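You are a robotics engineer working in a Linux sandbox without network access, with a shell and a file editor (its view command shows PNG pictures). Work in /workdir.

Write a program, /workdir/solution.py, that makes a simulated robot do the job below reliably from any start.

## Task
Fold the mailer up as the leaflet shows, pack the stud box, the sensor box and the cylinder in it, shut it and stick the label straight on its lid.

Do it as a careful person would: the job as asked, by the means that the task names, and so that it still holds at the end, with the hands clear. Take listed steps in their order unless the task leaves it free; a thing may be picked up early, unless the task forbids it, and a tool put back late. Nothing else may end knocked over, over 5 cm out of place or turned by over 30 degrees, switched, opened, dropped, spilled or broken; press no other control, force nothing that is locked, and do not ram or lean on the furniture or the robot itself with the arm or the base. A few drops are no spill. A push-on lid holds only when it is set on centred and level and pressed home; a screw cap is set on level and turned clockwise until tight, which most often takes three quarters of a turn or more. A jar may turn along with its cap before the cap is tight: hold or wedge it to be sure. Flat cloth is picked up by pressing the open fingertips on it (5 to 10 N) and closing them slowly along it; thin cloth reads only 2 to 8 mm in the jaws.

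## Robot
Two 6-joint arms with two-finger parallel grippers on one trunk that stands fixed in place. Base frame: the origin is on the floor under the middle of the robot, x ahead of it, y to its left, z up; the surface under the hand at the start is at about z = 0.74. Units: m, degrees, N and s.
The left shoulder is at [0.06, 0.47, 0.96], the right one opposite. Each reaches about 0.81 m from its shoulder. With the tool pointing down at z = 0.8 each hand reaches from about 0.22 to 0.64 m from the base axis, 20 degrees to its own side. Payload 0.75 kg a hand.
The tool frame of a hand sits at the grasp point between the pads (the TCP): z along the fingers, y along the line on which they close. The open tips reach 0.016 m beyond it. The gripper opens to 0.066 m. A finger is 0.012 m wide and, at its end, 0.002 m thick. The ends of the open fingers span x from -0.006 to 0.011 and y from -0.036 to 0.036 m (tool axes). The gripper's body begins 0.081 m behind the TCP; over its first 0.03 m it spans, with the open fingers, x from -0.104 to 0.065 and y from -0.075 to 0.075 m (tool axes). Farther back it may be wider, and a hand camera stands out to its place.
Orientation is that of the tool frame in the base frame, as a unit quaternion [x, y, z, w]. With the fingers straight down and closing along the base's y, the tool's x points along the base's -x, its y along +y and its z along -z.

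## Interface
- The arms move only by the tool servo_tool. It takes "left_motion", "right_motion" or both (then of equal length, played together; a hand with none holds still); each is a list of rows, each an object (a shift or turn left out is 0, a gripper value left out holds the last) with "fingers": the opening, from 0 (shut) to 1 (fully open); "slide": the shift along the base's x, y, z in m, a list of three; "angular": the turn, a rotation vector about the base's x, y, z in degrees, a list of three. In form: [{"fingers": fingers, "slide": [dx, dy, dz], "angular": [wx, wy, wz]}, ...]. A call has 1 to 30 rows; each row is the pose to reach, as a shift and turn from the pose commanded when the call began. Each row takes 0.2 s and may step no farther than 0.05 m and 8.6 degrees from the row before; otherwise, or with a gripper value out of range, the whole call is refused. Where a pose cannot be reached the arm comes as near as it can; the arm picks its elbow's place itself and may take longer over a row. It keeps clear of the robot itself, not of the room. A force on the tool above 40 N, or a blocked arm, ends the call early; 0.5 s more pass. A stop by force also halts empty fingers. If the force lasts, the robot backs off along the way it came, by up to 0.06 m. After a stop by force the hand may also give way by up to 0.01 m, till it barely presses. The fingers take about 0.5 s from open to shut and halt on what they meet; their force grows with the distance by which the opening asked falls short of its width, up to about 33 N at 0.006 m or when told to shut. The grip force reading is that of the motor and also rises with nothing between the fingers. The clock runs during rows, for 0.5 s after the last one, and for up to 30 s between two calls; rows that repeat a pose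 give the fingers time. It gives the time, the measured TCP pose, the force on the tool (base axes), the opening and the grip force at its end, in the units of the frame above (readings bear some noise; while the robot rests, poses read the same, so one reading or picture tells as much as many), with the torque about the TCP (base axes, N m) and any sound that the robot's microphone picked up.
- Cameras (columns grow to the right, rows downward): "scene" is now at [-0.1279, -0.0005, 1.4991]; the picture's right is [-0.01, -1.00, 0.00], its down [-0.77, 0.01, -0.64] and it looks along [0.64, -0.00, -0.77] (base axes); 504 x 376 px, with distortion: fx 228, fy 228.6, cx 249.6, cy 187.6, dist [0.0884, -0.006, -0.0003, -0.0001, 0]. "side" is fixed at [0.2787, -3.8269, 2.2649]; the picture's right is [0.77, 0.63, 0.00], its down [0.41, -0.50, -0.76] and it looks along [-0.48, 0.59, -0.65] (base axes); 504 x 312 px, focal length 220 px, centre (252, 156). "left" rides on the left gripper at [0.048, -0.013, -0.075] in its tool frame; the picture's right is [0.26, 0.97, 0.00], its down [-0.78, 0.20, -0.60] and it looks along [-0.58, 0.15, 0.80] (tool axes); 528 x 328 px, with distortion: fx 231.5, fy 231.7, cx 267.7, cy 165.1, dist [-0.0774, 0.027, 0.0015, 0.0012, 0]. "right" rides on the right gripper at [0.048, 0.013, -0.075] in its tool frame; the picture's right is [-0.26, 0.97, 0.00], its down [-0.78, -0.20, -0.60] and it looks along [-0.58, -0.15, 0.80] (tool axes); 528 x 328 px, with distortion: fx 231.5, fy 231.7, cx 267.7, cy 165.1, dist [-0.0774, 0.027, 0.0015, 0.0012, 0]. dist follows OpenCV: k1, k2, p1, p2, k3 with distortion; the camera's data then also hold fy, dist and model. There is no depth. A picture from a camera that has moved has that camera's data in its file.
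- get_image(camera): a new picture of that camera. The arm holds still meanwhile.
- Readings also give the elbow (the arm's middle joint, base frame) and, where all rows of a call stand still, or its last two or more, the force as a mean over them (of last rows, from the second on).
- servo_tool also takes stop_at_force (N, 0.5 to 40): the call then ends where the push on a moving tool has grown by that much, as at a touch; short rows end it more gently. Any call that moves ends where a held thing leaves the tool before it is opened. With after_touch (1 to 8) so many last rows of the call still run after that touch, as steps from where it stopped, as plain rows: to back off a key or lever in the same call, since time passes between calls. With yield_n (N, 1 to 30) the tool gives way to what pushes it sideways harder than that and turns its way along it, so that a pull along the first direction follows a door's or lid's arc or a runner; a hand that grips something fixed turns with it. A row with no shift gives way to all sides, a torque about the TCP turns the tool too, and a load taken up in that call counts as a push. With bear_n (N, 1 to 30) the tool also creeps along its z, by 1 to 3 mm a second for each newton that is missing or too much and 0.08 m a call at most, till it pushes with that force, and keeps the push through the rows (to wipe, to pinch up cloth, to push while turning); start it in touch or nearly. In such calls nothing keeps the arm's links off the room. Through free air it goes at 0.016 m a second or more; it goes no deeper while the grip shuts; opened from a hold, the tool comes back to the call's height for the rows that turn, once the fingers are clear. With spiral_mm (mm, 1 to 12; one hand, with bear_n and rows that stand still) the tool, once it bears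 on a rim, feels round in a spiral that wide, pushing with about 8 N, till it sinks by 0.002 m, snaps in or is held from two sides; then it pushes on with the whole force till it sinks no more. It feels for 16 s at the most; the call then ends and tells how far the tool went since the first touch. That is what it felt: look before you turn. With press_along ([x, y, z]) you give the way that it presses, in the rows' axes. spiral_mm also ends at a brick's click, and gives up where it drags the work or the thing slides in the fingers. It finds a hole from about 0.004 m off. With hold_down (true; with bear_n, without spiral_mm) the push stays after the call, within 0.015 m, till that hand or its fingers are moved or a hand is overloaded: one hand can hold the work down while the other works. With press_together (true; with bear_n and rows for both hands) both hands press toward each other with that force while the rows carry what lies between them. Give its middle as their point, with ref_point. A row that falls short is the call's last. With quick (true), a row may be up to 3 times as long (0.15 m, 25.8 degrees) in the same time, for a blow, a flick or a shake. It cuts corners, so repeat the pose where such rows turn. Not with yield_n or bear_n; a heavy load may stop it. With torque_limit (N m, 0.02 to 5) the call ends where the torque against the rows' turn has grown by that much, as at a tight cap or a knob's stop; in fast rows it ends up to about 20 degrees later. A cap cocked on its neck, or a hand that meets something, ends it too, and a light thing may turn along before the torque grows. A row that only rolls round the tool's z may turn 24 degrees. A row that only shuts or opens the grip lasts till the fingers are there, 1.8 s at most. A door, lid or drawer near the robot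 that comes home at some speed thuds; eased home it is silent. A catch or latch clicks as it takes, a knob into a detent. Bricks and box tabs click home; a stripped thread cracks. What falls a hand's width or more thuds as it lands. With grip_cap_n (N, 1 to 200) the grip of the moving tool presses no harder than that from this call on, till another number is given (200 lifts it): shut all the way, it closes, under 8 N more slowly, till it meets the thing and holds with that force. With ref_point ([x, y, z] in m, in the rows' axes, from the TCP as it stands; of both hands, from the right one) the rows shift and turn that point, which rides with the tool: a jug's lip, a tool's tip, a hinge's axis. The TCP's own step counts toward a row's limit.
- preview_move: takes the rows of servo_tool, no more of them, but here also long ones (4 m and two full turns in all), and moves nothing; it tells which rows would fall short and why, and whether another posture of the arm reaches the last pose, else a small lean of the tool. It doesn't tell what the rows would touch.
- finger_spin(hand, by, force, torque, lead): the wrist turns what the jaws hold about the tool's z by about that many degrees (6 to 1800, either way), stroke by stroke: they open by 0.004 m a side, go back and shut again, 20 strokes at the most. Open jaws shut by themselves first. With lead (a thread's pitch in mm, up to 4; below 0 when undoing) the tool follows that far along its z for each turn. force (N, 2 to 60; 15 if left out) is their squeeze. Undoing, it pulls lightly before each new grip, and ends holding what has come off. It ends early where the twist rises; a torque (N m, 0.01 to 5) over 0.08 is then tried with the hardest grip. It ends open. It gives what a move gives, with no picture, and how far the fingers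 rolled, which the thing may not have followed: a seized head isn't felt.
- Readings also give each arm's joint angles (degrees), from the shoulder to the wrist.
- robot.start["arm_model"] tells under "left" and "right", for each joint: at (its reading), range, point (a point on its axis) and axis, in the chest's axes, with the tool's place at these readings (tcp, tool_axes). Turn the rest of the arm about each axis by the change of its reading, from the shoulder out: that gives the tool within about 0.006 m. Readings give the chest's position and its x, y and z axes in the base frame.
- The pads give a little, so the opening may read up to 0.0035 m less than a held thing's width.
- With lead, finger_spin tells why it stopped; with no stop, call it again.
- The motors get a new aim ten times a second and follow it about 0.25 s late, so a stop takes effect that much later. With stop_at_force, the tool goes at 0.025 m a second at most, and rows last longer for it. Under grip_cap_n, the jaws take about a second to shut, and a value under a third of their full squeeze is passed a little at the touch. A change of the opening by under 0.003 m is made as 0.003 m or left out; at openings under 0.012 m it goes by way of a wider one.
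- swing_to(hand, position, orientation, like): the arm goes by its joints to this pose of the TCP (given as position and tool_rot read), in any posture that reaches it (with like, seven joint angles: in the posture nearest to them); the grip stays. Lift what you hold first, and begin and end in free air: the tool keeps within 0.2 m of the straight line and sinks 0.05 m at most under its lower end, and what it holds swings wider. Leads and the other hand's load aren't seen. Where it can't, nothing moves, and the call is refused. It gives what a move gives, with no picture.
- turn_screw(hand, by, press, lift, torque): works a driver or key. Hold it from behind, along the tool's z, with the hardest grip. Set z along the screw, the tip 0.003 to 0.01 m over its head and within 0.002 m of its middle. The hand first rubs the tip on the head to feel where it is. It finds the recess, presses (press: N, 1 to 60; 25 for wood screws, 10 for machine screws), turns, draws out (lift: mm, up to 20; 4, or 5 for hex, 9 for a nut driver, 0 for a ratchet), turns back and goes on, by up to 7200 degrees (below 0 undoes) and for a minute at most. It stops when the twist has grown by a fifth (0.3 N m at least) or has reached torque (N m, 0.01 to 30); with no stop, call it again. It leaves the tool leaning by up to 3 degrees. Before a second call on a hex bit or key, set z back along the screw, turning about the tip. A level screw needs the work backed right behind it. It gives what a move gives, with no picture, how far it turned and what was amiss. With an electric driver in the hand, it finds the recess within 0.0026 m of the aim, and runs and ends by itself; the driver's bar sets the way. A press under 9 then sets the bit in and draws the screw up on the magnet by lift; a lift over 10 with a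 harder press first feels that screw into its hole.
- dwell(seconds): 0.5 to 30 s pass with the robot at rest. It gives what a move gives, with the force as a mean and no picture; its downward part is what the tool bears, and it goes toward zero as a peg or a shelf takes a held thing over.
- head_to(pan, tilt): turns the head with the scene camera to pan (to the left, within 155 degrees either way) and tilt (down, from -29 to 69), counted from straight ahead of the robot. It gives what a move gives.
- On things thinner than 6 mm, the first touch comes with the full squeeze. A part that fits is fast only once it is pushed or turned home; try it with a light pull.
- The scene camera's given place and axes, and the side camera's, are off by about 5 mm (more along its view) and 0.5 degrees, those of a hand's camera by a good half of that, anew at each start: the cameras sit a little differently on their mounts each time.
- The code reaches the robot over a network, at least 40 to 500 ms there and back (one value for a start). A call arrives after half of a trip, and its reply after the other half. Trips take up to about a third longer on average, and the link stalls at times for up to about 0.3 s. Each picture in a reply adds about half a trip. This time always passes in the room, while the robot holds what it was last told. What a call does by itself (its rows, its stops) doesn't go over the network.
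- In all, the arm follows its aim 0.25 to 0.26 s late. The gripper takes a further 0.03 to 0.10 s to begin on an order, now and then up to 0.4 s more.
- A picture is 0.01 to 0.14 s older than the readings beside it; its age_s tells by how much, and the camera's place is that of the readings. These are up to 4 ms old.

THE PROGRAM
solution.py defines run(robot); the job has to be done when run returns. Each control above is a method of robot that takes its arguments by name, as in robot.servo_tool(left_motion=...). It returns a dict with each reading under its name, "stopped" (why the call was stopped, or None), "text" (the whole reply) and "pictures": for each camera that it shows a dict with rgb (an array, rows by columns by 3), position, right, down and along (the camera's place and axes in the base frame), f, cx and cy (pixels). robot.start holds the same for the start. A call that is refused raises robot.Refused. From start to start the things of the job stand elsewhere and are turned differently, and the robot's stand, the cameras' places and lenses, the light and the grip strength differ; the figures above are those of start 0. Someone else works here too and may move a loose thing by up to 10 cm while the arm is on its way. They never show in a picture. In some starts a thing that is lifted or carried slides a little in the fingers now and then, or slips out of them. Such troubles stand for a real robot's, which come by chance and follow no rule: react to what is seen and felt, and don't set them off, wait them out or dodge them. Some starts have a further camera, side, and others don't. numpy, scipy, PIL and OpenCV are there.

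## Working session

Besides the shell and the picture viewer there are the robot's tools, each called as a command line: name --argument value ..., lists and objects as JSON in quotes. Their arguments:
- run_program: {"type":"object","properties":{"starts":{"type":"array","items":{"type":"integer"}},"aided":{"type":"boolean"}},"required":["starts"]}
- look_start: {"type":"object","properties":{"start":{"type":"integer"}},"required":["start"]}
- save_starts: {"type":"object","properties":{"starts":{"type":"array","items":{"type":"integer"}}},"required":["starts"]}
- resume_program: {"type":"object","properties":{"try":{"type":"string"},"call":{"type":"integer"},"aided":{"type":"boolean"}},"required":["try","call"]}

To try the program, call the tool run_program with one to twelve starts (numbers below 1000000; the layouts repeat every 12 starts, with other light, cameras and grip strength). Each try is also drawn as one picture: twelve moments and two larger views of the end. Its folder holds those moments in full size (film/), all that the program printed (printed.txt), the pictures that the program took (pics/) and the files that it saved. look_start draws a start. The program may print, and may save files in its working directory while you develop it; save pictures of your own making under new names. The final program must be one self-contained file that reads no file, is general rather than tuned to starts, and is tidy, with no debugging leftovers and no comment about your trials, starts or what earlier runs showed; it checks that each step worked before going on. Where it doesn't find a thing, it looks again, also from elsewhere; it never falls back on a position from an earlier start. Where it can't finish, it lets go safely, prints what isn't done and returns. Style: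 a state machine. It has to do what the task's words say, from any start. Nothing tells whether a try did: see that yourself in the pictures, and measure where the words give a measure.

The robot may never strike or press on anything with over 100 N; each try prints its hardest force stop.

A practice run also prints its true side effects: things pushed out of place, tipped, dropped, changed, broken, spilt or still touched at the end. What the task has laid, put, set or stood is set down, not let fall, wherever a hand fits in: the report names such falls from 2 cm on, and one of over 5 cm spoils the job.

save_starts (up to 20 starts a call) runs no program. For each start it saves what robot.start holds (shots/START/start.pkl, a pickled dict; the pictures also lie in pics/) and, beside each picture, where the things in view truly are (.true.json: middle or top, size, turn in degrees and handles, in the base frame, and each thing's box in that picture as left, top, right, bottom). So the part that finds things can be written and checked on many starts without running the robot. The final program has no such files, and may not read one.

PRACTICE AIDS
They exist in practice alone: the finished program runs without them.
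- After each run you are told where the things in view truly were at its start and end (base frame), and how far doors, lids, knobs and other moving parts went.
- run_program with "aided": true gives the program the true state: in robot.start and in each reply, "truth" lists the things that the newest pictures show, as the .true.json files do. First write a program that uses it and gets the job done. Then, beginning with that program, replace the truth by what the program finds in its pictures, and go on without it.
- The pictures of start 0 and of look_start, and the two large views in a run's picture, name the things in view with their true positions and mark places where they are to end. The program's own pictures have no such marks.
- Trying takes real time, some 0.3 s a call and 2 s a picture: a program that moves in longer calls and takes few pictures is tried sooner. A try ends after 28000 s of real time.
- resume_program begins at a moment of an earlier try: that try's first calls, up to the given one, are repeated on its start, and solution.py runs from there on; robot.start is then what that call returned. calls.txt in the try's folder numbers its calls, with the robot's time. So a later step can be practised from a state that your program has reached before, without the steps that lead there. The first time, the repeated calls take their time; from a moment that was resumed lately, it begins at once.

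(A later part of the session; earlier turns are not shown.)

View /workdir/pics/a.png

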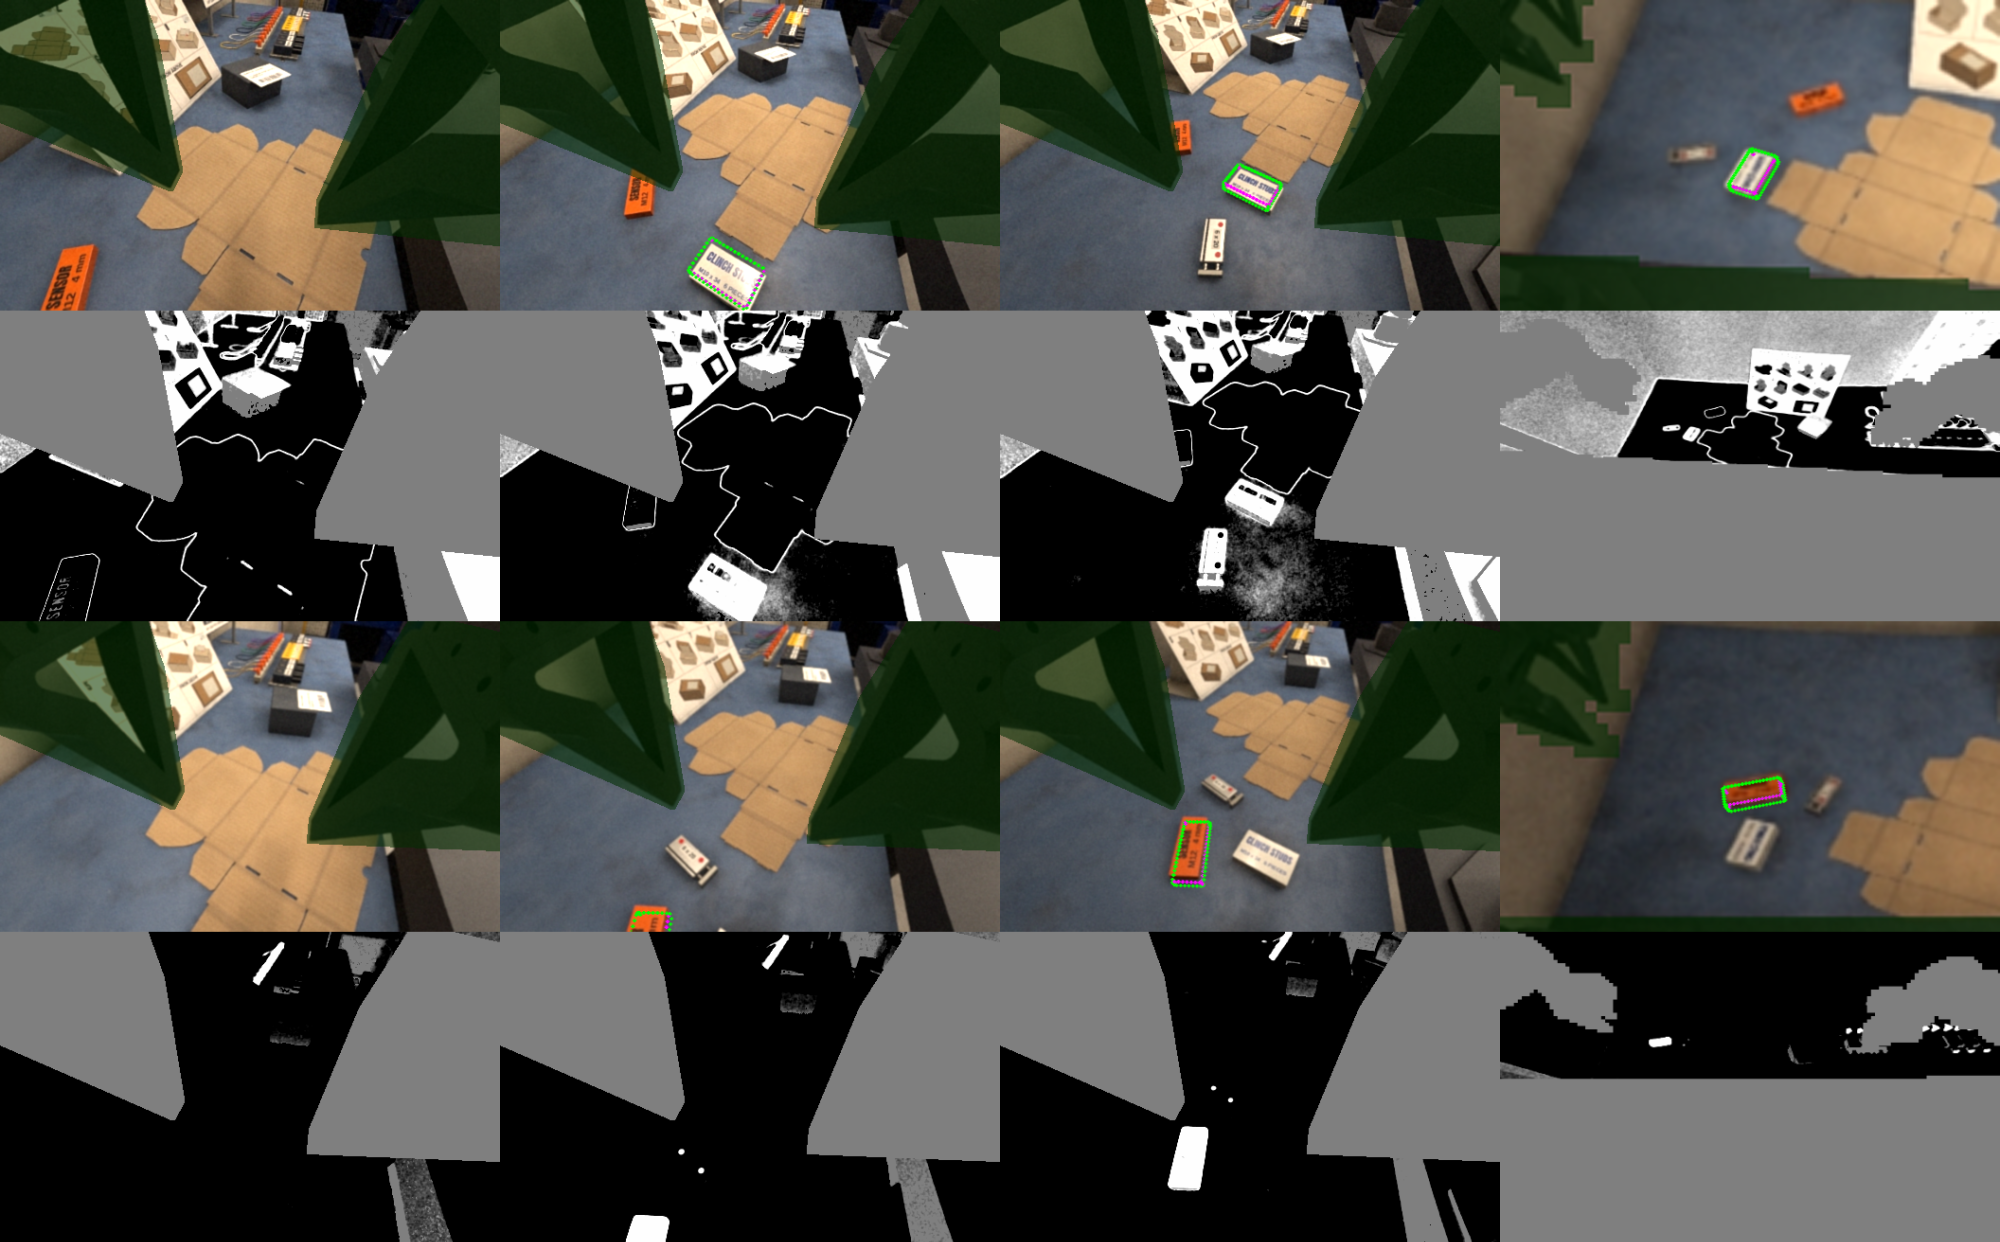

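```bash
cd /workdir; ls; wc -l src/*.py
```

```text
build.sh
dev
mont.py
old
pics
runs
shots
solution.py
src
start0
    89 src/10_base.py
   277 src/20_arm.py
    48 src/25_box.py
   113 src/27_bench.py
   115 src/30_view.py
   176 src/33_shape.py
    81 src/37_cal.py
    15 src/40_survey.py
   114 src/45_eyes.py
   123 src/50_hand.py
   223 src/60_fold.py
    85 src/65_pack.py
    82 src/70_shut.py
    61 src/75_label.py
   535 src/90_job.py
     6 src/99_run.py
  2143 total
```

```bash
cd /workdir; cat src/45_eyes.py
```

```text
# ---------------------------------------------------------------- keeping track of the things

class Eyes:
    """Takes pictures and brings the bench's beliefs up to date."""

    def __init__(self, hands, bench):
        self.hands, self.bench = hands, bench
        self.balances, self.scene_error = {}, np.zeros(6)

    def shoot(self, name):
        picture = self.hands.robot.get_image(camera=name)['pictures'][name]
        if name not in self.balances:
            self.balances[name] = View(picture, self.hands.arms, name).bench_balance()
        view = View(picture, self.hands.arms, name, self.balances[name])
        if name == 'scene':
            view.camera = nudged(view.given, self.scene_error)
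        return view

    def posed(self, place):
        return mailer_frames(place, self.bench.folds)

    def find_blank(self, views):
        """Seeks the mailer all over the bench. Gives its place, or None."""
        share, place = MAILER.seek(self.posed, Place(0.36, 0.08, 0), views, (180, 240), 8, np.arange(-72, 73, 4))
        return MAILER.refine(self.posed, place, views, (10, 6, 4, 3)) if share > 0.35 else None

    def calibrate(self, views):
        """Finds the errors of the arms and cameras from many views of the mailer at rest."""
        arms, place = self.hands.arms, self.bench.mailer.place
        mounts = {side: fit_mount([view for view in views if view.name == side]) for side in SIDES}
        for rough in (True, False):
            sightings = []
            for view in views:
                (c, R), weights, match = fit_camera(view, self.posed(place), rough)
                sightings += [(view, (place.local(c), place.R.T @ R), weights)] * (match > 25)
            if min(sum(view.name == side for view, _, _ in sightings) for side in SIDES) < 3:
                raise Trouble('the hand cameras do not see the mailer')
            cals, self.scene_error, place = fit_errors(arms, self.scene_error, sightings, place, mounts)
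            for side in SIDES:
                arms[side].cal = cals[side].copy()
            for view in views:
                view.camera = view.arm.camera(view.q) if view.arm else nudged(view.given, self.scene_error)
        self.bench.mailer.place = place

    def see_mailer(self, changed):
        """Finds the mailer's place and folds; `changed` gives the former angles of folds that should just have changed."""
        bench, views = self.bench, [self.shoot(name) for name in ('scene', *SIDES)]
        colours = [view.colour('card') for view in views]

        def match(place, folds):
            frames = mailer_frames(place, folds)
            return sum(MAILER.match(frames, view, colour) for view, colour in zip(views, colours))

        guesses, before, hoped = [], {**bench.folds, **changed}, dict(bench.folds)
        for folds in (hoped, before) if hoped != before else (hoped,):
            pose = functools.partial(mailer_frames, folds=folds)
            found = MAILER.seek(pose, bench.mailer.place, views[:1], (120, 120), 6, np.arange(-40, 41, 4))[1]
            for place, trust in ((bench.mailer.place, 12), (found, 0)):
                place = MAILER.refine(pose, place, views, (8, 5, 3))
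                guesses.append((match(place, folds) + trust, place, folds))
        _, place, folds = max(guesses, key=lambda guess: guess[0])

        def doubt(name, angle):
            return min(abs(angle - hoped[name]), abs(angle - before[name]) + 8) / 12

        for steps in (np.arange(-45, 46, 5), np.arange(-18, 19, 3)):
            for name in [name for name in PANELS if name in changed and 'top' not in name]:
                tried = [{**folds, name: folds[name] + step} for step in steps]
                if name == 'back':
                    tried += [{**option, 'lid': folds['lid'] - step} for option, step in zip(tried, steps)]
                folds = max(tried, key=lambda option: match(place, option) - doubt(name, option[name]))
        loose = [name for name in PANELS if name in changed or abs(folds[name]) > 4 and name not in bench.locked]

        def unpack(x):
            return place.shifted(*x[:3]), {**folds, **dict(zip(loose, x[3:]))}

        x = MAILER.fit(lambda x: mailer_frames(*unpack(x)), [0, 0, 0] + [folds[name] for name in loose],
                       [0.005, 0.005, 3] + [8 if name in changed else 3 for name in loose], views, (7, 4, 3, 2))[0]
        place, folds = unpack(x)
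        if match(place, folds) < 25:
            raise Trouble('the mailer is not to be seen')
        bench.mailer.place = place
        bench.folds.update(folds)

    def find_item(self, name, views, around=None, reach=(24, 24), turn=24):
        """Seeks an item near a place, or all over the bench. Gives its place, or None."""
        shape, others = ITEM_SHAPES[name], self.bench.blocks(without=[name, 'bench', 'deck', *PANELS])
        views = [view.without(others.values()) for view in views]
        if not around:
            around = shape.seek(shape.at, Place(0.42, 0.26, 0), views, (250, 360), 8, np.arange(-90, 90, 15))[1]
        share, place = shape.seek(shape.at, around, views, reach, 4, np.arange(-turn, turn + 1, 6))
        return shape.refine(shape.at, place, views, (6, 4, 2, 2)) if share > 0.3 else None

    def find_held(self, name, side, grip):
        """How far (mm) an item has slid along itself and upward in a hand; `grip` is its own pose in the tool frame."""
        shape, view = ITEM_SHAPES[name], self.shoot(side)
        p, R = view.arm.pose()

        def frames(x):
            axes = R @ grip[1] @ rot('y', x[2])
            return axes @ shape.turns, p + R @ (grip[0] + grip[1] @ [x[0], x[3], x[1]] * MM) + shape.middles * MM @ axes.T

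        colour = cv2.morphologyEx(view.colour(shape.colour), cv2.MORPH_CLOSE, np.ones((31, 31)))
        rough = max(itertools.product(range(-16, 17, 4), (-8, -4, 0), [0], [0]),
                    key=lambda x: shape.match(frames(x), view, colour) - 0.2 * np.hypot(*x[:2]))
        return shape.fit(frames, np.array(rough, float), [5, 3, 3, 1], [view], (5, 3, 2), play=[1e-4] * 6)[0][:2]

    def find_label(self, views, around=Place(0.42, -0.30, 0, FEEDER_HEIGHT * MM), reach=200, rise=0.0):
        """Seeks the label at the height of a place and within reach of it. Gives its place, or None."""
        views = [view.without([self.bench.blocks()['leaflet']]) for view in views] if reach > 30 else views
        share, place = LABEL_SHAPE.seek(LABEL_SHAPE.at, around, views, (reach, reach), 4, np.linspace(-1, 1, 25) * min(reach, 60))
        return LABEL_SHAPE.refine(LABEL_SHAPE.at, place, views, (6, 4, 2, 2), rise) if share > 0.3 else None
```

```bash
cd /workdir; cat src/90_job.py src/99_run.py; cat src/40_survey.py
```

```text
# ---------------------------------------------------------------- the job

WATCH_FOLDING = ([0, 225, 150], attitude(-90, 0, 15))     # from where a hand's camera sees the mailer
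WATCH_BOX = ([20, 235, 150], attitude(-90, 0, 35))
LOCKED_SIDE = {'outer': 90, 'top': 83, 'inner': 97, 'front ear': 90, 'back ear': 90}
FALL_BACK = {'back wall': 'square up', 'front wall': 'move up', 'left lock': 'left side', 'right lock': 'right side',
             'wings': 'flap', 'shut': 'flap'}
MOST_VISITS, MOST_TROUBLES = 14, 5


class Job:
    """The state machine. Each state does one step, checks it, and gives the next state."""

    def __init__(self, robot):
        self.hands, self.bench = Hands(robot), Bench()
        self.eyes = Eyes(self.hands, self.bench)
        self.mailer, self.folds = self.bench.mailer, self.bench.folds
        self.left, self.right, self.both = (Hand(self.hands, self.bench, self.mailer, *sides)
                                            for sides in (['left'], ['right'], SIDES))
        self.clicks = dict.fromkeys(SIDES, 0)     # tabs that have been heard to go home
        self.packed, self.held, self.grasp = [], None, None
        self.visits, self.troubles = collections.Counter(), collections.Counter()

    # ------------------------------------------------------------ looking

    def rest(self):
        for side in SIDES:
            self.both.travel_to(side, rest_pose(side), 66)

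    def overview(self, side):
        views = []
        for pose in overview_poses(side):
            self.both.travel_to(side, pose, 66)
            views += [self.eyes.shoot(side), self.eyes.shoot('scene')]
        return views

    def search(self, what, find, *sides):
        """Seeks a thing from the head, then from above with each hand in turn."""
        place = find([self.eyes.shoot('scene')])
        for side in sides:
            if not place:
                place = find(self.overview(side))
                self.both.travel_to(side, rest_pose(side))
        if not place:
            raise Trouble('the %s is not to be seen' % what)
        return place

    def find_label(self):
        self.bench.feeder = self.bench.label.place = self.search('label', self.eyes.find_label, 'right', 'left')

    def find_items(self):
        """Looks over the bench for the items that are not packed."""
        names = [name for name in ('sensor box', 'stud box', 'cylinder') if name not in self.packed]
        for name in names:
            self.bench.items[name].place = None
        for side in SIDES:
            views = self.overview(side)
            for name in names:
                self.bench.items[name].place = self.bench.items[name].place or self.eyes.find_item(name, views)
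            missing = [name for name in names if not self.bench.items[name].place]
            if not missing:
                return
            self.both.travel_to(side, rest_pose(side))
        raise Trouble('the %s is not to be seen' % missing[0])

    def look(self, hand=None, **expected):
        """Looks at the mailer, from the side if a hand is given. `expected` names the folds that should have changed."""
        expected = {name.replace('_', ' '): angle for name, angle in expected.items()}
        changed = {name: self.folds[name] for name in expected}
        self.folds.update(expected)
        if hand:
            square = Thing(Place(max(self.mailer.place.x, 0.3), self.mailer.place.y, 0))
            hand.at(square).travel(*(WATCH_BOX if self.is_locked('right') else WATCH_FOLDING), 66)
        self.eyes.see_mailer(changed)

    def is_locked(self, side):
        return side + ' outer' in self.bench.locked

    def stands(self, end):
        return self.folds['back'] > 60 and self.folds['lid'] < -25 if end == 'back' else self.folds['front'] > 72

    # ------------------------------------------------------------ moving and holding the mailer

    def station(self, x, y):
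        """A place for the mailer, moved left if the flat blank would meet the feeder there."""
        corners = self.bench.feeder.world([[x, y, 0] for x in (-38, FEEDER[0][1]) for y in FEEDER[1]])
        return Place(x, max(y, corners[:, 1].max() + 0.195 + y), 0)

    def bring_to(self, goal):
        """Whether the mailer is at a place; if not, it is slid there, with a fingertip on each flat side wall."""
        start = self.mailer.place
        way = np.array([goal.x - start.x, goal.y - start.y, 1.25 * (goal.angle - start.angle)])
        if np.all(np.abs(way) < [8 * MM, 16 * MM, 5.5]):
            return True
        places = [start.shifted(*way * f) for f in np.linspace(0, 1, 7)]

        def pose(side, place, height):
            point = place.world([0, SIGN[side] * 130, height])
            R = attitude(-90 * SIGN[side], np.clip((0.30 - point[0]) * 250, 0, 22), 20 * SIGN[side])
            return point - R @ TIP, R

        def move(legs, speed, loads=None):
            self.hands.play(self.hands.trace({s: [pose(s, *leg) for leg in legs] for s in SIDES}, speed)[0], loads=loads)

        for side in SIDES:
            self.both.travel_to(side, pose(side, start, 50), 0)
        move([(start, 12)], 0.1)
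        self.both.settle()
        move([(start, CARD + 1)], 0.03)
        self.both.press([0, 1.5, -8])
        loads = {s: [self.hands[s].load + 3.5 * unit(pose(s, goal, 0)[0] - pose(s, start, 0)[0])] * 8 for s in SIDES}
        move([(place, CARD + 1) for place in places], 0.06, loads)
        self.both.let_go([0, 0, 50])
        self.mailer.place = goal
        self.look(self.both)
        return False

    def hold_down(self, hand, x, y, height, axes, opening, load, **expected):
        """Comes down on the floor from a height and pins it."""
        before = self.mailer.place
        hand.travel([x, y, height], axes, opening)
        hand.pin(x, y, axes, opening, load)
        self.look(**expected)
        if not before.near(self.mailer.place, 12, 6):
            raise Trouble('the mailer has moved')

    def hold_floor(self, hand):
        """Pins the floor between the standing end walls; the near finger also backs the front wall."""
        self.hold_down(hand, -10, 33, 85, attitude(90, 0, 15), 54, (0, -4, -20), front=84)

    # ------------------------------------------------------------ parts of the folding

    def lift(self, hand, stroke, height, **expected):
        """Repeats a lifting stroke till the folds that it bends add up to an angle."""
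        for attempt in range(5):
            if sum(self.folds[name] for name in expected) > height:
                return
            if attempt < 4:
                stroke(hand)
                self.look(None if 'front' in expected else hand, **expected)
        raise Trouble('the %s fold could not be lifted' % list(expected)[-1])

    def fold_ears(self, hand):
        for end, pushed in (('back', (7, 13)), ('front', (-3, -2))):
            name = '%s %s ear' % (hand.side, end)
            for _ in range(3):
                if self.folds[name] < 60:
                    fold_ear(hand, end, self.folds[end], self.folds[end] + np.array(pushed))
                    self.look(hand, **{name: 82, end: self.folds[end]})
            if self.folds[name] < 60:
                raise Trouble('the %s does not stay in' % name)

    def crease_side(self, hand, holder):
        outer, top, inner = (hand.side + ' ' + part for part in ('outer', 'top', 'inner'))
        if self.folds[outer] > 25:
            return
        self.lift(hand, lift_inner_wall, 22, **{top: 18, inner: 14})
        holder.press([0, 0, -8])
        pinch_inner_wall(hand, self.folds[top] + self.folds[inner])
        if hand.opening() < 1:
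            raise Trouble('the %s inner wall could not be gripped' % hand.side)
        crease_side_wall(hand)
        self.look(hand, **{outer: 45, top: 35, inner: 15})
        if self.folds[outer] <= 25:
            raise Trouble('the %s side does not stay up' % hand.side)

    def lock_side(self, hand):
        """Rolls a side wall over the ears till both its tabs are heard to go home."""
        side = hand.side
        for stroke in (roll_side_wall, squeeze_side_wall, wipe_side_wall, wipe_side_wall, squeeze_side_wall, wipe_side_wall):
            if self.clicks[side] < 2:
                heard = self.hands.clicks
                stroke(hand)
                self.clicks[side] += self.hands.clicks - heard
        self.folds.update({side + ' ' + part: angle for part, angle in LOCKED_SIDE.items()})
        if self.clicks[side] < 2:
            self.folds.update({side + ' outer': 75, side + ' top': 60, side + ' inner': 70})
            raise Trouble('the %s wall did not lock' % side)
        self.bench.locked.update(side + ' ' + part for part in LOCKED_SIDE)
        seat_side_wall(hand)
        self.look(hand)

    # ------------------------------------------------------------ parts of the packing

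    def take_item(self, name):
        """Grips an item on the bench. Gives the hand in the item's frame, and the point and tool axes of the grip."""
        thing, width = self.bench.items[name], ITEMS[name][1]
        hand = self.left.at(thing)
        for _ in range(4):
            _, x, axes = choose_item_grasp(hand, name)
            hand.travel([x, 0, 82], axes, 66)
            before, thing.place = thing.place, self.eyes.find_item(name, [self.eyes.shoot(hand.side)], thing.place)
            if not thing.place:
                raise Trouble('the %s is not where it was' % name)
            if thing.place.near(before, 15, 12):
                hand.go(([x, 0, 30], axes), opening=width + 15)
                hand.settle()
                hand.go(([x, 0, GRIP_HEIGHT], axes), speed=50)
                hand.grip(0, cap=15, rows=5)
                if abs(hand.opening() + 1 - width) < 5:
                    self.held, hand.arm.cargo = (name, thing.place, x, axes), cargo_spheres(name, x * axes[0, 0])
                    return hand, x, axes
                hand.grip(66)
                hand.shift([0, 0, 70])
        raise Trouble('the %s could not be gripped' % name)

    def release_item(self, hand, gap):
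        hand.grip(ITEMS[self.held[0]][1] + gap)
        self.held, hand.arm.cargo = None, NO_CARGO
        hand.back_off(85)

    def set_down(self, spot):
        """Sets the held item on the bench, from close above that place."""
        name, _, x, axes = self.held
        hand = self.left.at(Thing(spot))
        hand.go(([x, 0, 34], axes), ([x, 0, 16], axes), carrying=True)
        hand.settle()
        hand.go(([x, 0, GRIP_HEIGHT + 0.5], axes), speed=40)
        self.release_item(hand, 15)
        self.bench.items[name].place = self.eyes.find_item(name, [self.eyes.shoot(hand.side)], spot) or spot

    def is_inside(self, place):
        return bool(np.all(np.abs(self.mailer.place.local(place.origin)[:2]) < [50, 85]))

    # ------------------------------------------------------------ states

    def survey(self):
        """Finds the things, and calibrates the arms and cameras on the flat blank."""
        self.rest()
        self.find_label()
        place = self.mailer.place = self.search('mailer', self.eyes.find_blank, 'left')
        views = []
        for side in SIDES:
            for pose in survey_poses(side, place):
                self.both.travel_to(side, pose)
                views.append(self.eyes.shoot(side))
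            self.both.travel_to(side, rest_pose(side))
        if not place.near(self.search('mailer', self.eyes.find_blank, 'left'), 4, 1.5):
            return 'survey'
        self.eyes.calibrate(views + [self.eyes.shoot('scene')])
        self.find_label()
        self.find_items()
        return 'make room'

    def make_room(self):
        """Sets aside the items that lie where the mailer is to be folded."""
        stations, items = [self.station(x, 0.06) for x in (0.315, 0.405)], self.bench.items
        if not all(thing.place for thing in items.values()):
            self.find_items()

        def room(name, place):
            return min(distance_to_blank(name, place, station) for station in stations)

        crowding = [name for name, thing in items.items() if room(name, thing.place) < 42]
        if not crowding:
            self.look(self.both)
            return 'square up'
        name = max(crowding, key=lambda n: choose_item_grasp(self.left.at(items[n]), n)[0])
        hand, x, axes = self.take_item(name)
        for spot in spots_near(items[name].place):
            if room(name, spot) > 55 and distance_to_blank(name, spot, self.mailer.place) > 25 and is_free(hand, name, spot, x, axes):
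                hand.go(([x, 0, 34], axes), carrying=True)
                self.set_down(spot)
                return 'make room'
        raise Trouble('there is no room for the %s' % name)

    def square_up(self):
        if self.stands('back'):
            return 'move up'
        return 'back wall' if self.bring_to(self.station(0.315, 0.06)) else 'square up'

    def back_wall(self):
        self.hold_down(self.right, -15, -50, 50, attitude(-90, -12, 22), 0, (4, -1, -20))
        if self.folds['back'] < 15:
            self.lift(self.left, lift_lid, 17, lid=27)
        pinch_lid(self.left, self.folds['back'], self.folds['lid'])
        if self.left.opening() < 1:
            raise Trouble('the lid could not be gripped')
        raise_back_wall(self.left)
        self.folds.update(back=70, lid=15)
        self.look(back=108, lid=-50)
        if self.folds['lid'] > -20:
            self.left.go(at_lid(45, 35))
            self.folds.update(back=30, lid=35)
            raise Trouble('the back wall did not swing over')
        self.left.go(at_lid(110, -60, twist=10), at_lid(128, -68, twist=5), at_lid(138, -72), speed=80)
        self.right.let_go([0, 0, 15], [-15, 160, 66])
        crease_back_wall(self.left)
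        self.folds.update(back=73, lid=-48)
        self.look(self.both, back=73, lid=-48, left_back_ear=-12, right_back_ear=-12)
        if not self.stands('back'):
            raise Trouble('the back wall does not stand')
        return 'move up'

    def move_up(self):
        if self.stands('front'):
            return 'right ears'
        return 'front wall' if self.bring_to(self.station(0.405, 0.06)) else 'move up'

    def front_wall(self):
        if self.folds['front'] <= 17:
            self.hold_down(self.right, 9, 72, 50, attitude(-66, 4, 35), 0, (-7, 0, -26))
            self.lift(self.left, lift_front_wall, 17, front=30)
            self.right.let_go([0, 0, 12])
        else:
            self.right.travel([24, 112, 50], attitude(-90, 0, 35), 18)
        self.right.pin(24, 112, attitude(-90, 0, 35), 18, load=[-2, 0, -18])
        push_front_wall(self.left)
        self.right.let_go([0, 40, 60])
        self.look(self.both, front=87, left_front_ear=-12, right_front_ear=-12)
        if not self.stands('front'):
            raise Trouble('the front wall does not stand')
        return 'right ears'

    def right_ears(self):
        self.hold_floor(self.left)
        self.fold_ears(self.right)
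        self.left.let_go([0, 0, 80])
        self.left.travel(*WATCH_FOLDING, 66)
        return 'left side'

    def left_side(self):
        if self.is_locked('left'):
            return 'right side'
        self.hold_floor(self.right)
        self.fold_ears(self.left)
        self.crease_side(self.left, self.right)
        self.right.let_go([0, 0, 80])
        return 'left lock'

    def left_lock(self):
        for end in ('front', 'back'):
            ear = 'right %s ear' % end
            self.look(self.right, **{end: self.folds[end], ear: self.folds[ear]})
            upright_end_wall(self.right, end, self.folds[end], self.folds[ear])
            self.look(**{end: 90, ear: 90})
            if end == 'back':
                self.lock_side(self.left)
            self.right.relax()
            self.right.grip(30)
            self.right.back_off(50)
        self.look(self.right, back=90, front=90)
        return 'right side'

    def right_side(self):
        if self.is_locked('right'):
            return 'pack'
        hold_side_wall(self.left)
        if self.left.opening() < 4:
            raise Trouble('the left wall could not be gripped')
        self.mailer.place = self.station(0.355, 0.11)
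        self.left.go(([0, 95, 37], astride()), speed=60)
        self.left.go(([0, 95, 35], astride()), speed=30, load=[0, 0, -3])
        self.look(self.right)
        self.fold_ears(self.right)
        self.crease_side(self.right, self.left)
        return 'right lock'

    def right_lock(self):
        self.lock_side(self.right)
        self.mailer.place = Place(0.355, 0.08, 0)
        self.left.go(([0, 95, 37], astride()), speed=60)
        self.left.relax()
        self.left.grip(30)
        self.left.back_off(80)
        self.look(self.both, lid=self.folds['lid'])
        return 'pack'

    def pack(self):
        items = self.bench.items
        if not all(thing.place for thing in items.values()):
            self.find_items()
        self.packed = [name for name in ITEMS if name in self.packed or self.is_inside(items[name].place)]
        name = next((name for name in ITEMS if name not in self.packed), None)
        if name is None:
            return 'flap'
        hand, x, axes = self.take_item(name)
        grip = grip_pose(x, axes)
        hand.go(([x, 0, 38], axes), carrying=True)
        items[name].place = None
        self.look()
        berth, axes = choose_berth(self.bench, name, self.packed, grip)
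        self.left.go(*way_into_box(self.left, berth, axes), speed=150, carrying=True)
        slid, sunk = self.eyes.find_held(name, hand.side, grip)
        point = berth + [-np.sign(axes[0, 0] * grip[1][0, 0]) * slid, 0, -min(sunk, 0) / 2]
        self.left.go((point + [0, 0, 20], axes), carrying=True)
        self.left.settle()
        self.left.go((point, axes), speed=40)
        self.release_item(self.left, 7)
        there = Place(*self.mailer.place.world([4, berth[1], 0])[:2], self.mailer.place.angle, CARD * MM)
        items[name].place = self.eyes.find_item(name, [self.eyes.shoot(hand.side)], there)
        return 'pack'

    def flap(self):
        self.look(self.both, lid=self.folds['lid'])
        if self.folds['flap'] < 55:
            fold_flap(self.left, self.folds['lid'])
            self.look(self.both, flap=72, lid=self.folds['lid'])
        if self.folds['flap'] < 55:
            raise Trouble('the flap does not stay bent')
        return 'wings'

    def wings(self):
        for stroke, angle, enough in ((bend_wings, 42, 22), (squeeze_wings, 93, 80)):
            sides = [side for side in SIDES if self.folds[side + ' wing'] < enough]
            if sides:
                stroke(Hand(self.hands, self.bench, self.mailer, *sides), self.folds['lid'])
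                self.look(self.both, lid=self.folds['lid'], **{side + ' wing': angle for side in sides})
            if any(self.folds[side + ' wing'] < enough for side in sides):
                raise Trouble('a wing does not stay up')
        return 'shut'

    def shut(self):
        swing_lid(self.left, self.folds['lid'])
        self.folds.update(lid=71, flap=112)
        point, axes = on_lid_top(70)
        self.right.travel(point + [0, 35, 45], axes, 0)
        self.right.go((point, axes), speed=50)
        self.left.grip(self.left.opening() + 16)
        self.left.shift(-100 * self.left.axes()[:, 2] + [-10, 0, 15])
        self.right.go(*[on_lid_top(lid) for lid in (76, 82, 87, 91)], speed=30)
        self.right.press([0, 0, -10])
        self.right.let_go([0, 0, 60])
        self.folds.update({'flap': 90, 'left wing': 90, 'right wing': 90})
        self.look(self.both, lid=90)
        if self.folds['lid'] < 84:
            raise Trouble('the lid does not stay shut')
        return 'take label'

    def take_label(self):
        self.rest()
        self.find_label()
        grasp, label = choose_label_grasp(self.hands, self.bench), self.bench.label
        hand = Hand(self.hands, self.bench, label, grasp.side)
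        near, grip, lifted = grasp.taking()
        hand.travel(*near, 26)
        seen = self.eyes.find_label([self.eyes.shoot(grasp.side)], label.place, 20, 4 * MM)
        if not seen:
            raise Trouble('the label is not where it was')
        label.place = seen
        hand.go(grasp.step(0, back=30))
        hand.settle()
        hand.go(grip, speed=50)
        hand.grip(0, rows=5)
        if hand.opening() > 1.5:
            raise Trouble('the fingers have met the feeder')
        self.grasp = grasp
        hand.go(lifted, speed=30)
        label.place = None
        return 'lay label'

    def lay_label(self):
        grasp, goal = self.grasp, Thing(label_goal(self.mailer.place))
        hand = Hand(self.hands, self.bench, goal, grasp.side)
        presser = (self.left if grasp.side == 'right' else self.right).at(Thing(goal.place))
        above, *down, out, away = grasp.laying()
        hand.travel(*above)
        goal.place = label_goal(MAILER.refine(self.eyes.posed, self.mailer.place, [self.eyes.shoot(grasp.side)], (10, 6, 4, 2), 2 * MM))
        hand.go(down[0])
        hand.settle()
        if not self.eyes.find_label([self.eyes.shoot('scene')], presser.thing.place.shifted(0, 0, 0, 45 * MM), 24):
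            self.grasp = None
            return 'take label'
        hand.go(*down[1:], speed=25)
        presser.travel([0, 30, 50], DABBING, 50)
        dab(presser, 20)
        hand.grip(6)
        self.grasp = None
        hand.go(out, speed=25)
        hand.go(away)
        presser.let_go([0, 0, 15])
        hand.travel_to(hand.side, rest_pose(hand.side))
        for y in (0, 38, -20, -38):
            dab(presser, y)
            presser.let_go([0, 0, 15])
        return 'finish'

    def finish(self):
        self.look(self.both, lid=90)
        goal = label_goal(self.mailer.place)
        label = self.eyes.find_label([self.eyes.shoot(name) for name in ('scene', *SIDES)], goal, 24)
        if not (label and label.near(goal, 15, 5)):
            print('not done: the label is not straight in its place on the lid')
        self.rest()
        return 'done'

    # ------------------------------------------------------------ troubles

    def let_go(self):
        """Sets down or lets go of what is held, but for the label, and draws the free hands back."""
        if self.held and self.left.opening() > 20:
            self.left.relax()
            self.left.at(Thing(self.held[1])).travel([self.held[2], 0, 34], self.held[3])
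            self.set_down(self.held[1])
        elif self.held:
            self.bench.items[self.held[0]].place, self.held, self.left.arm.cargo = None, None, NO_CARGO
        for hand in (self.left, self.right):
            if not (self.grasp and self.grasp.side == hand.side):
                hand.relax()
                hand.grip(min(hand.opening() + 25, 66))
                hand.back_off(70)

    def recover(self):
        self.let_go()
        if self.mailer.place and not self.grasp:
            self.look(self.both, **{name: self.folds[name] for name in list(PANELS)[1:] if name not in self.bench.locked})

    def give_up(self):
        self.grasp = None
        for action in (self.let_go, self.rest):
            with contextlib.suppress(Trouble, self.hands.robot.Refused):
                action()
        undone = ['the mailer is not folded up'] * (not self.is_locked('right'))
        undone += ['the %s is not packed' % name for name in ITEMS if name not in self.packed]
        undone += ['the lid is not shut'] * (not self.visits['take label']) + ['the label is not stuck on']
        print('not done: ' + '; '.join(undone))
        return 'done'

    def step(self, state):
        """Runs one state. After a trouble the hands let go and an earlier state takes over, but only so often."""
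        self.visits[state] += 1
        try:
            if self.visits[state] > MOST_VISITS:
                raise Trouble('there is no headway')
            return getattr(self, state.replace(' ', '_'))()
        except (Trouble, self.hands.robot.Refused) as trouble:
            print('%s: %s' % (state, trouble))
        self.troubles[state] += 1
        if self.troubles[state] > MOST_TROUBLES:
            return self.give_up()
        with contextlib.suppress(Trouble, self.hands.robot.Refused):
            self.recover()
        return FALL_BACK.get(state, state)


def run(robot):
    job, state = Job(robot), 'survey'
    while state != 'done':
        state = job.step(state)


def survey_poses(side, place):
    """Poses from which a hand camera sees much of the flat blank, with the wrist held in different ways."""
    s = SIGN[side]
    middle = Place(np.clip(place.x, 0.30, 0.36), s * max(s * place.y, -0.05), 0)
    return [middle.pose([x, s * y, z], attitude(s * yaw, 0, s * lean)) for x, y, z, yaw, lean in
            ((0, 150, 125, -90, 0), (90, 110, 105, -135, 5), (10, 110, 85, -85, 30), (0, 60, 60, -60, 15),
             (-30, 70, 80, -5, 30))]


def overview_poses(side):
    """Poses from which a hand camera looks over its half of the bench."""
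    R = attitude(-90 * SIGN[side], 0, 8 * SIGN[side])
    return [(np.array([0.38, SIGN[side] * y, 0.98]) - R @ TIP, R) for y in (0.20, 0.36, 0.50)]
```

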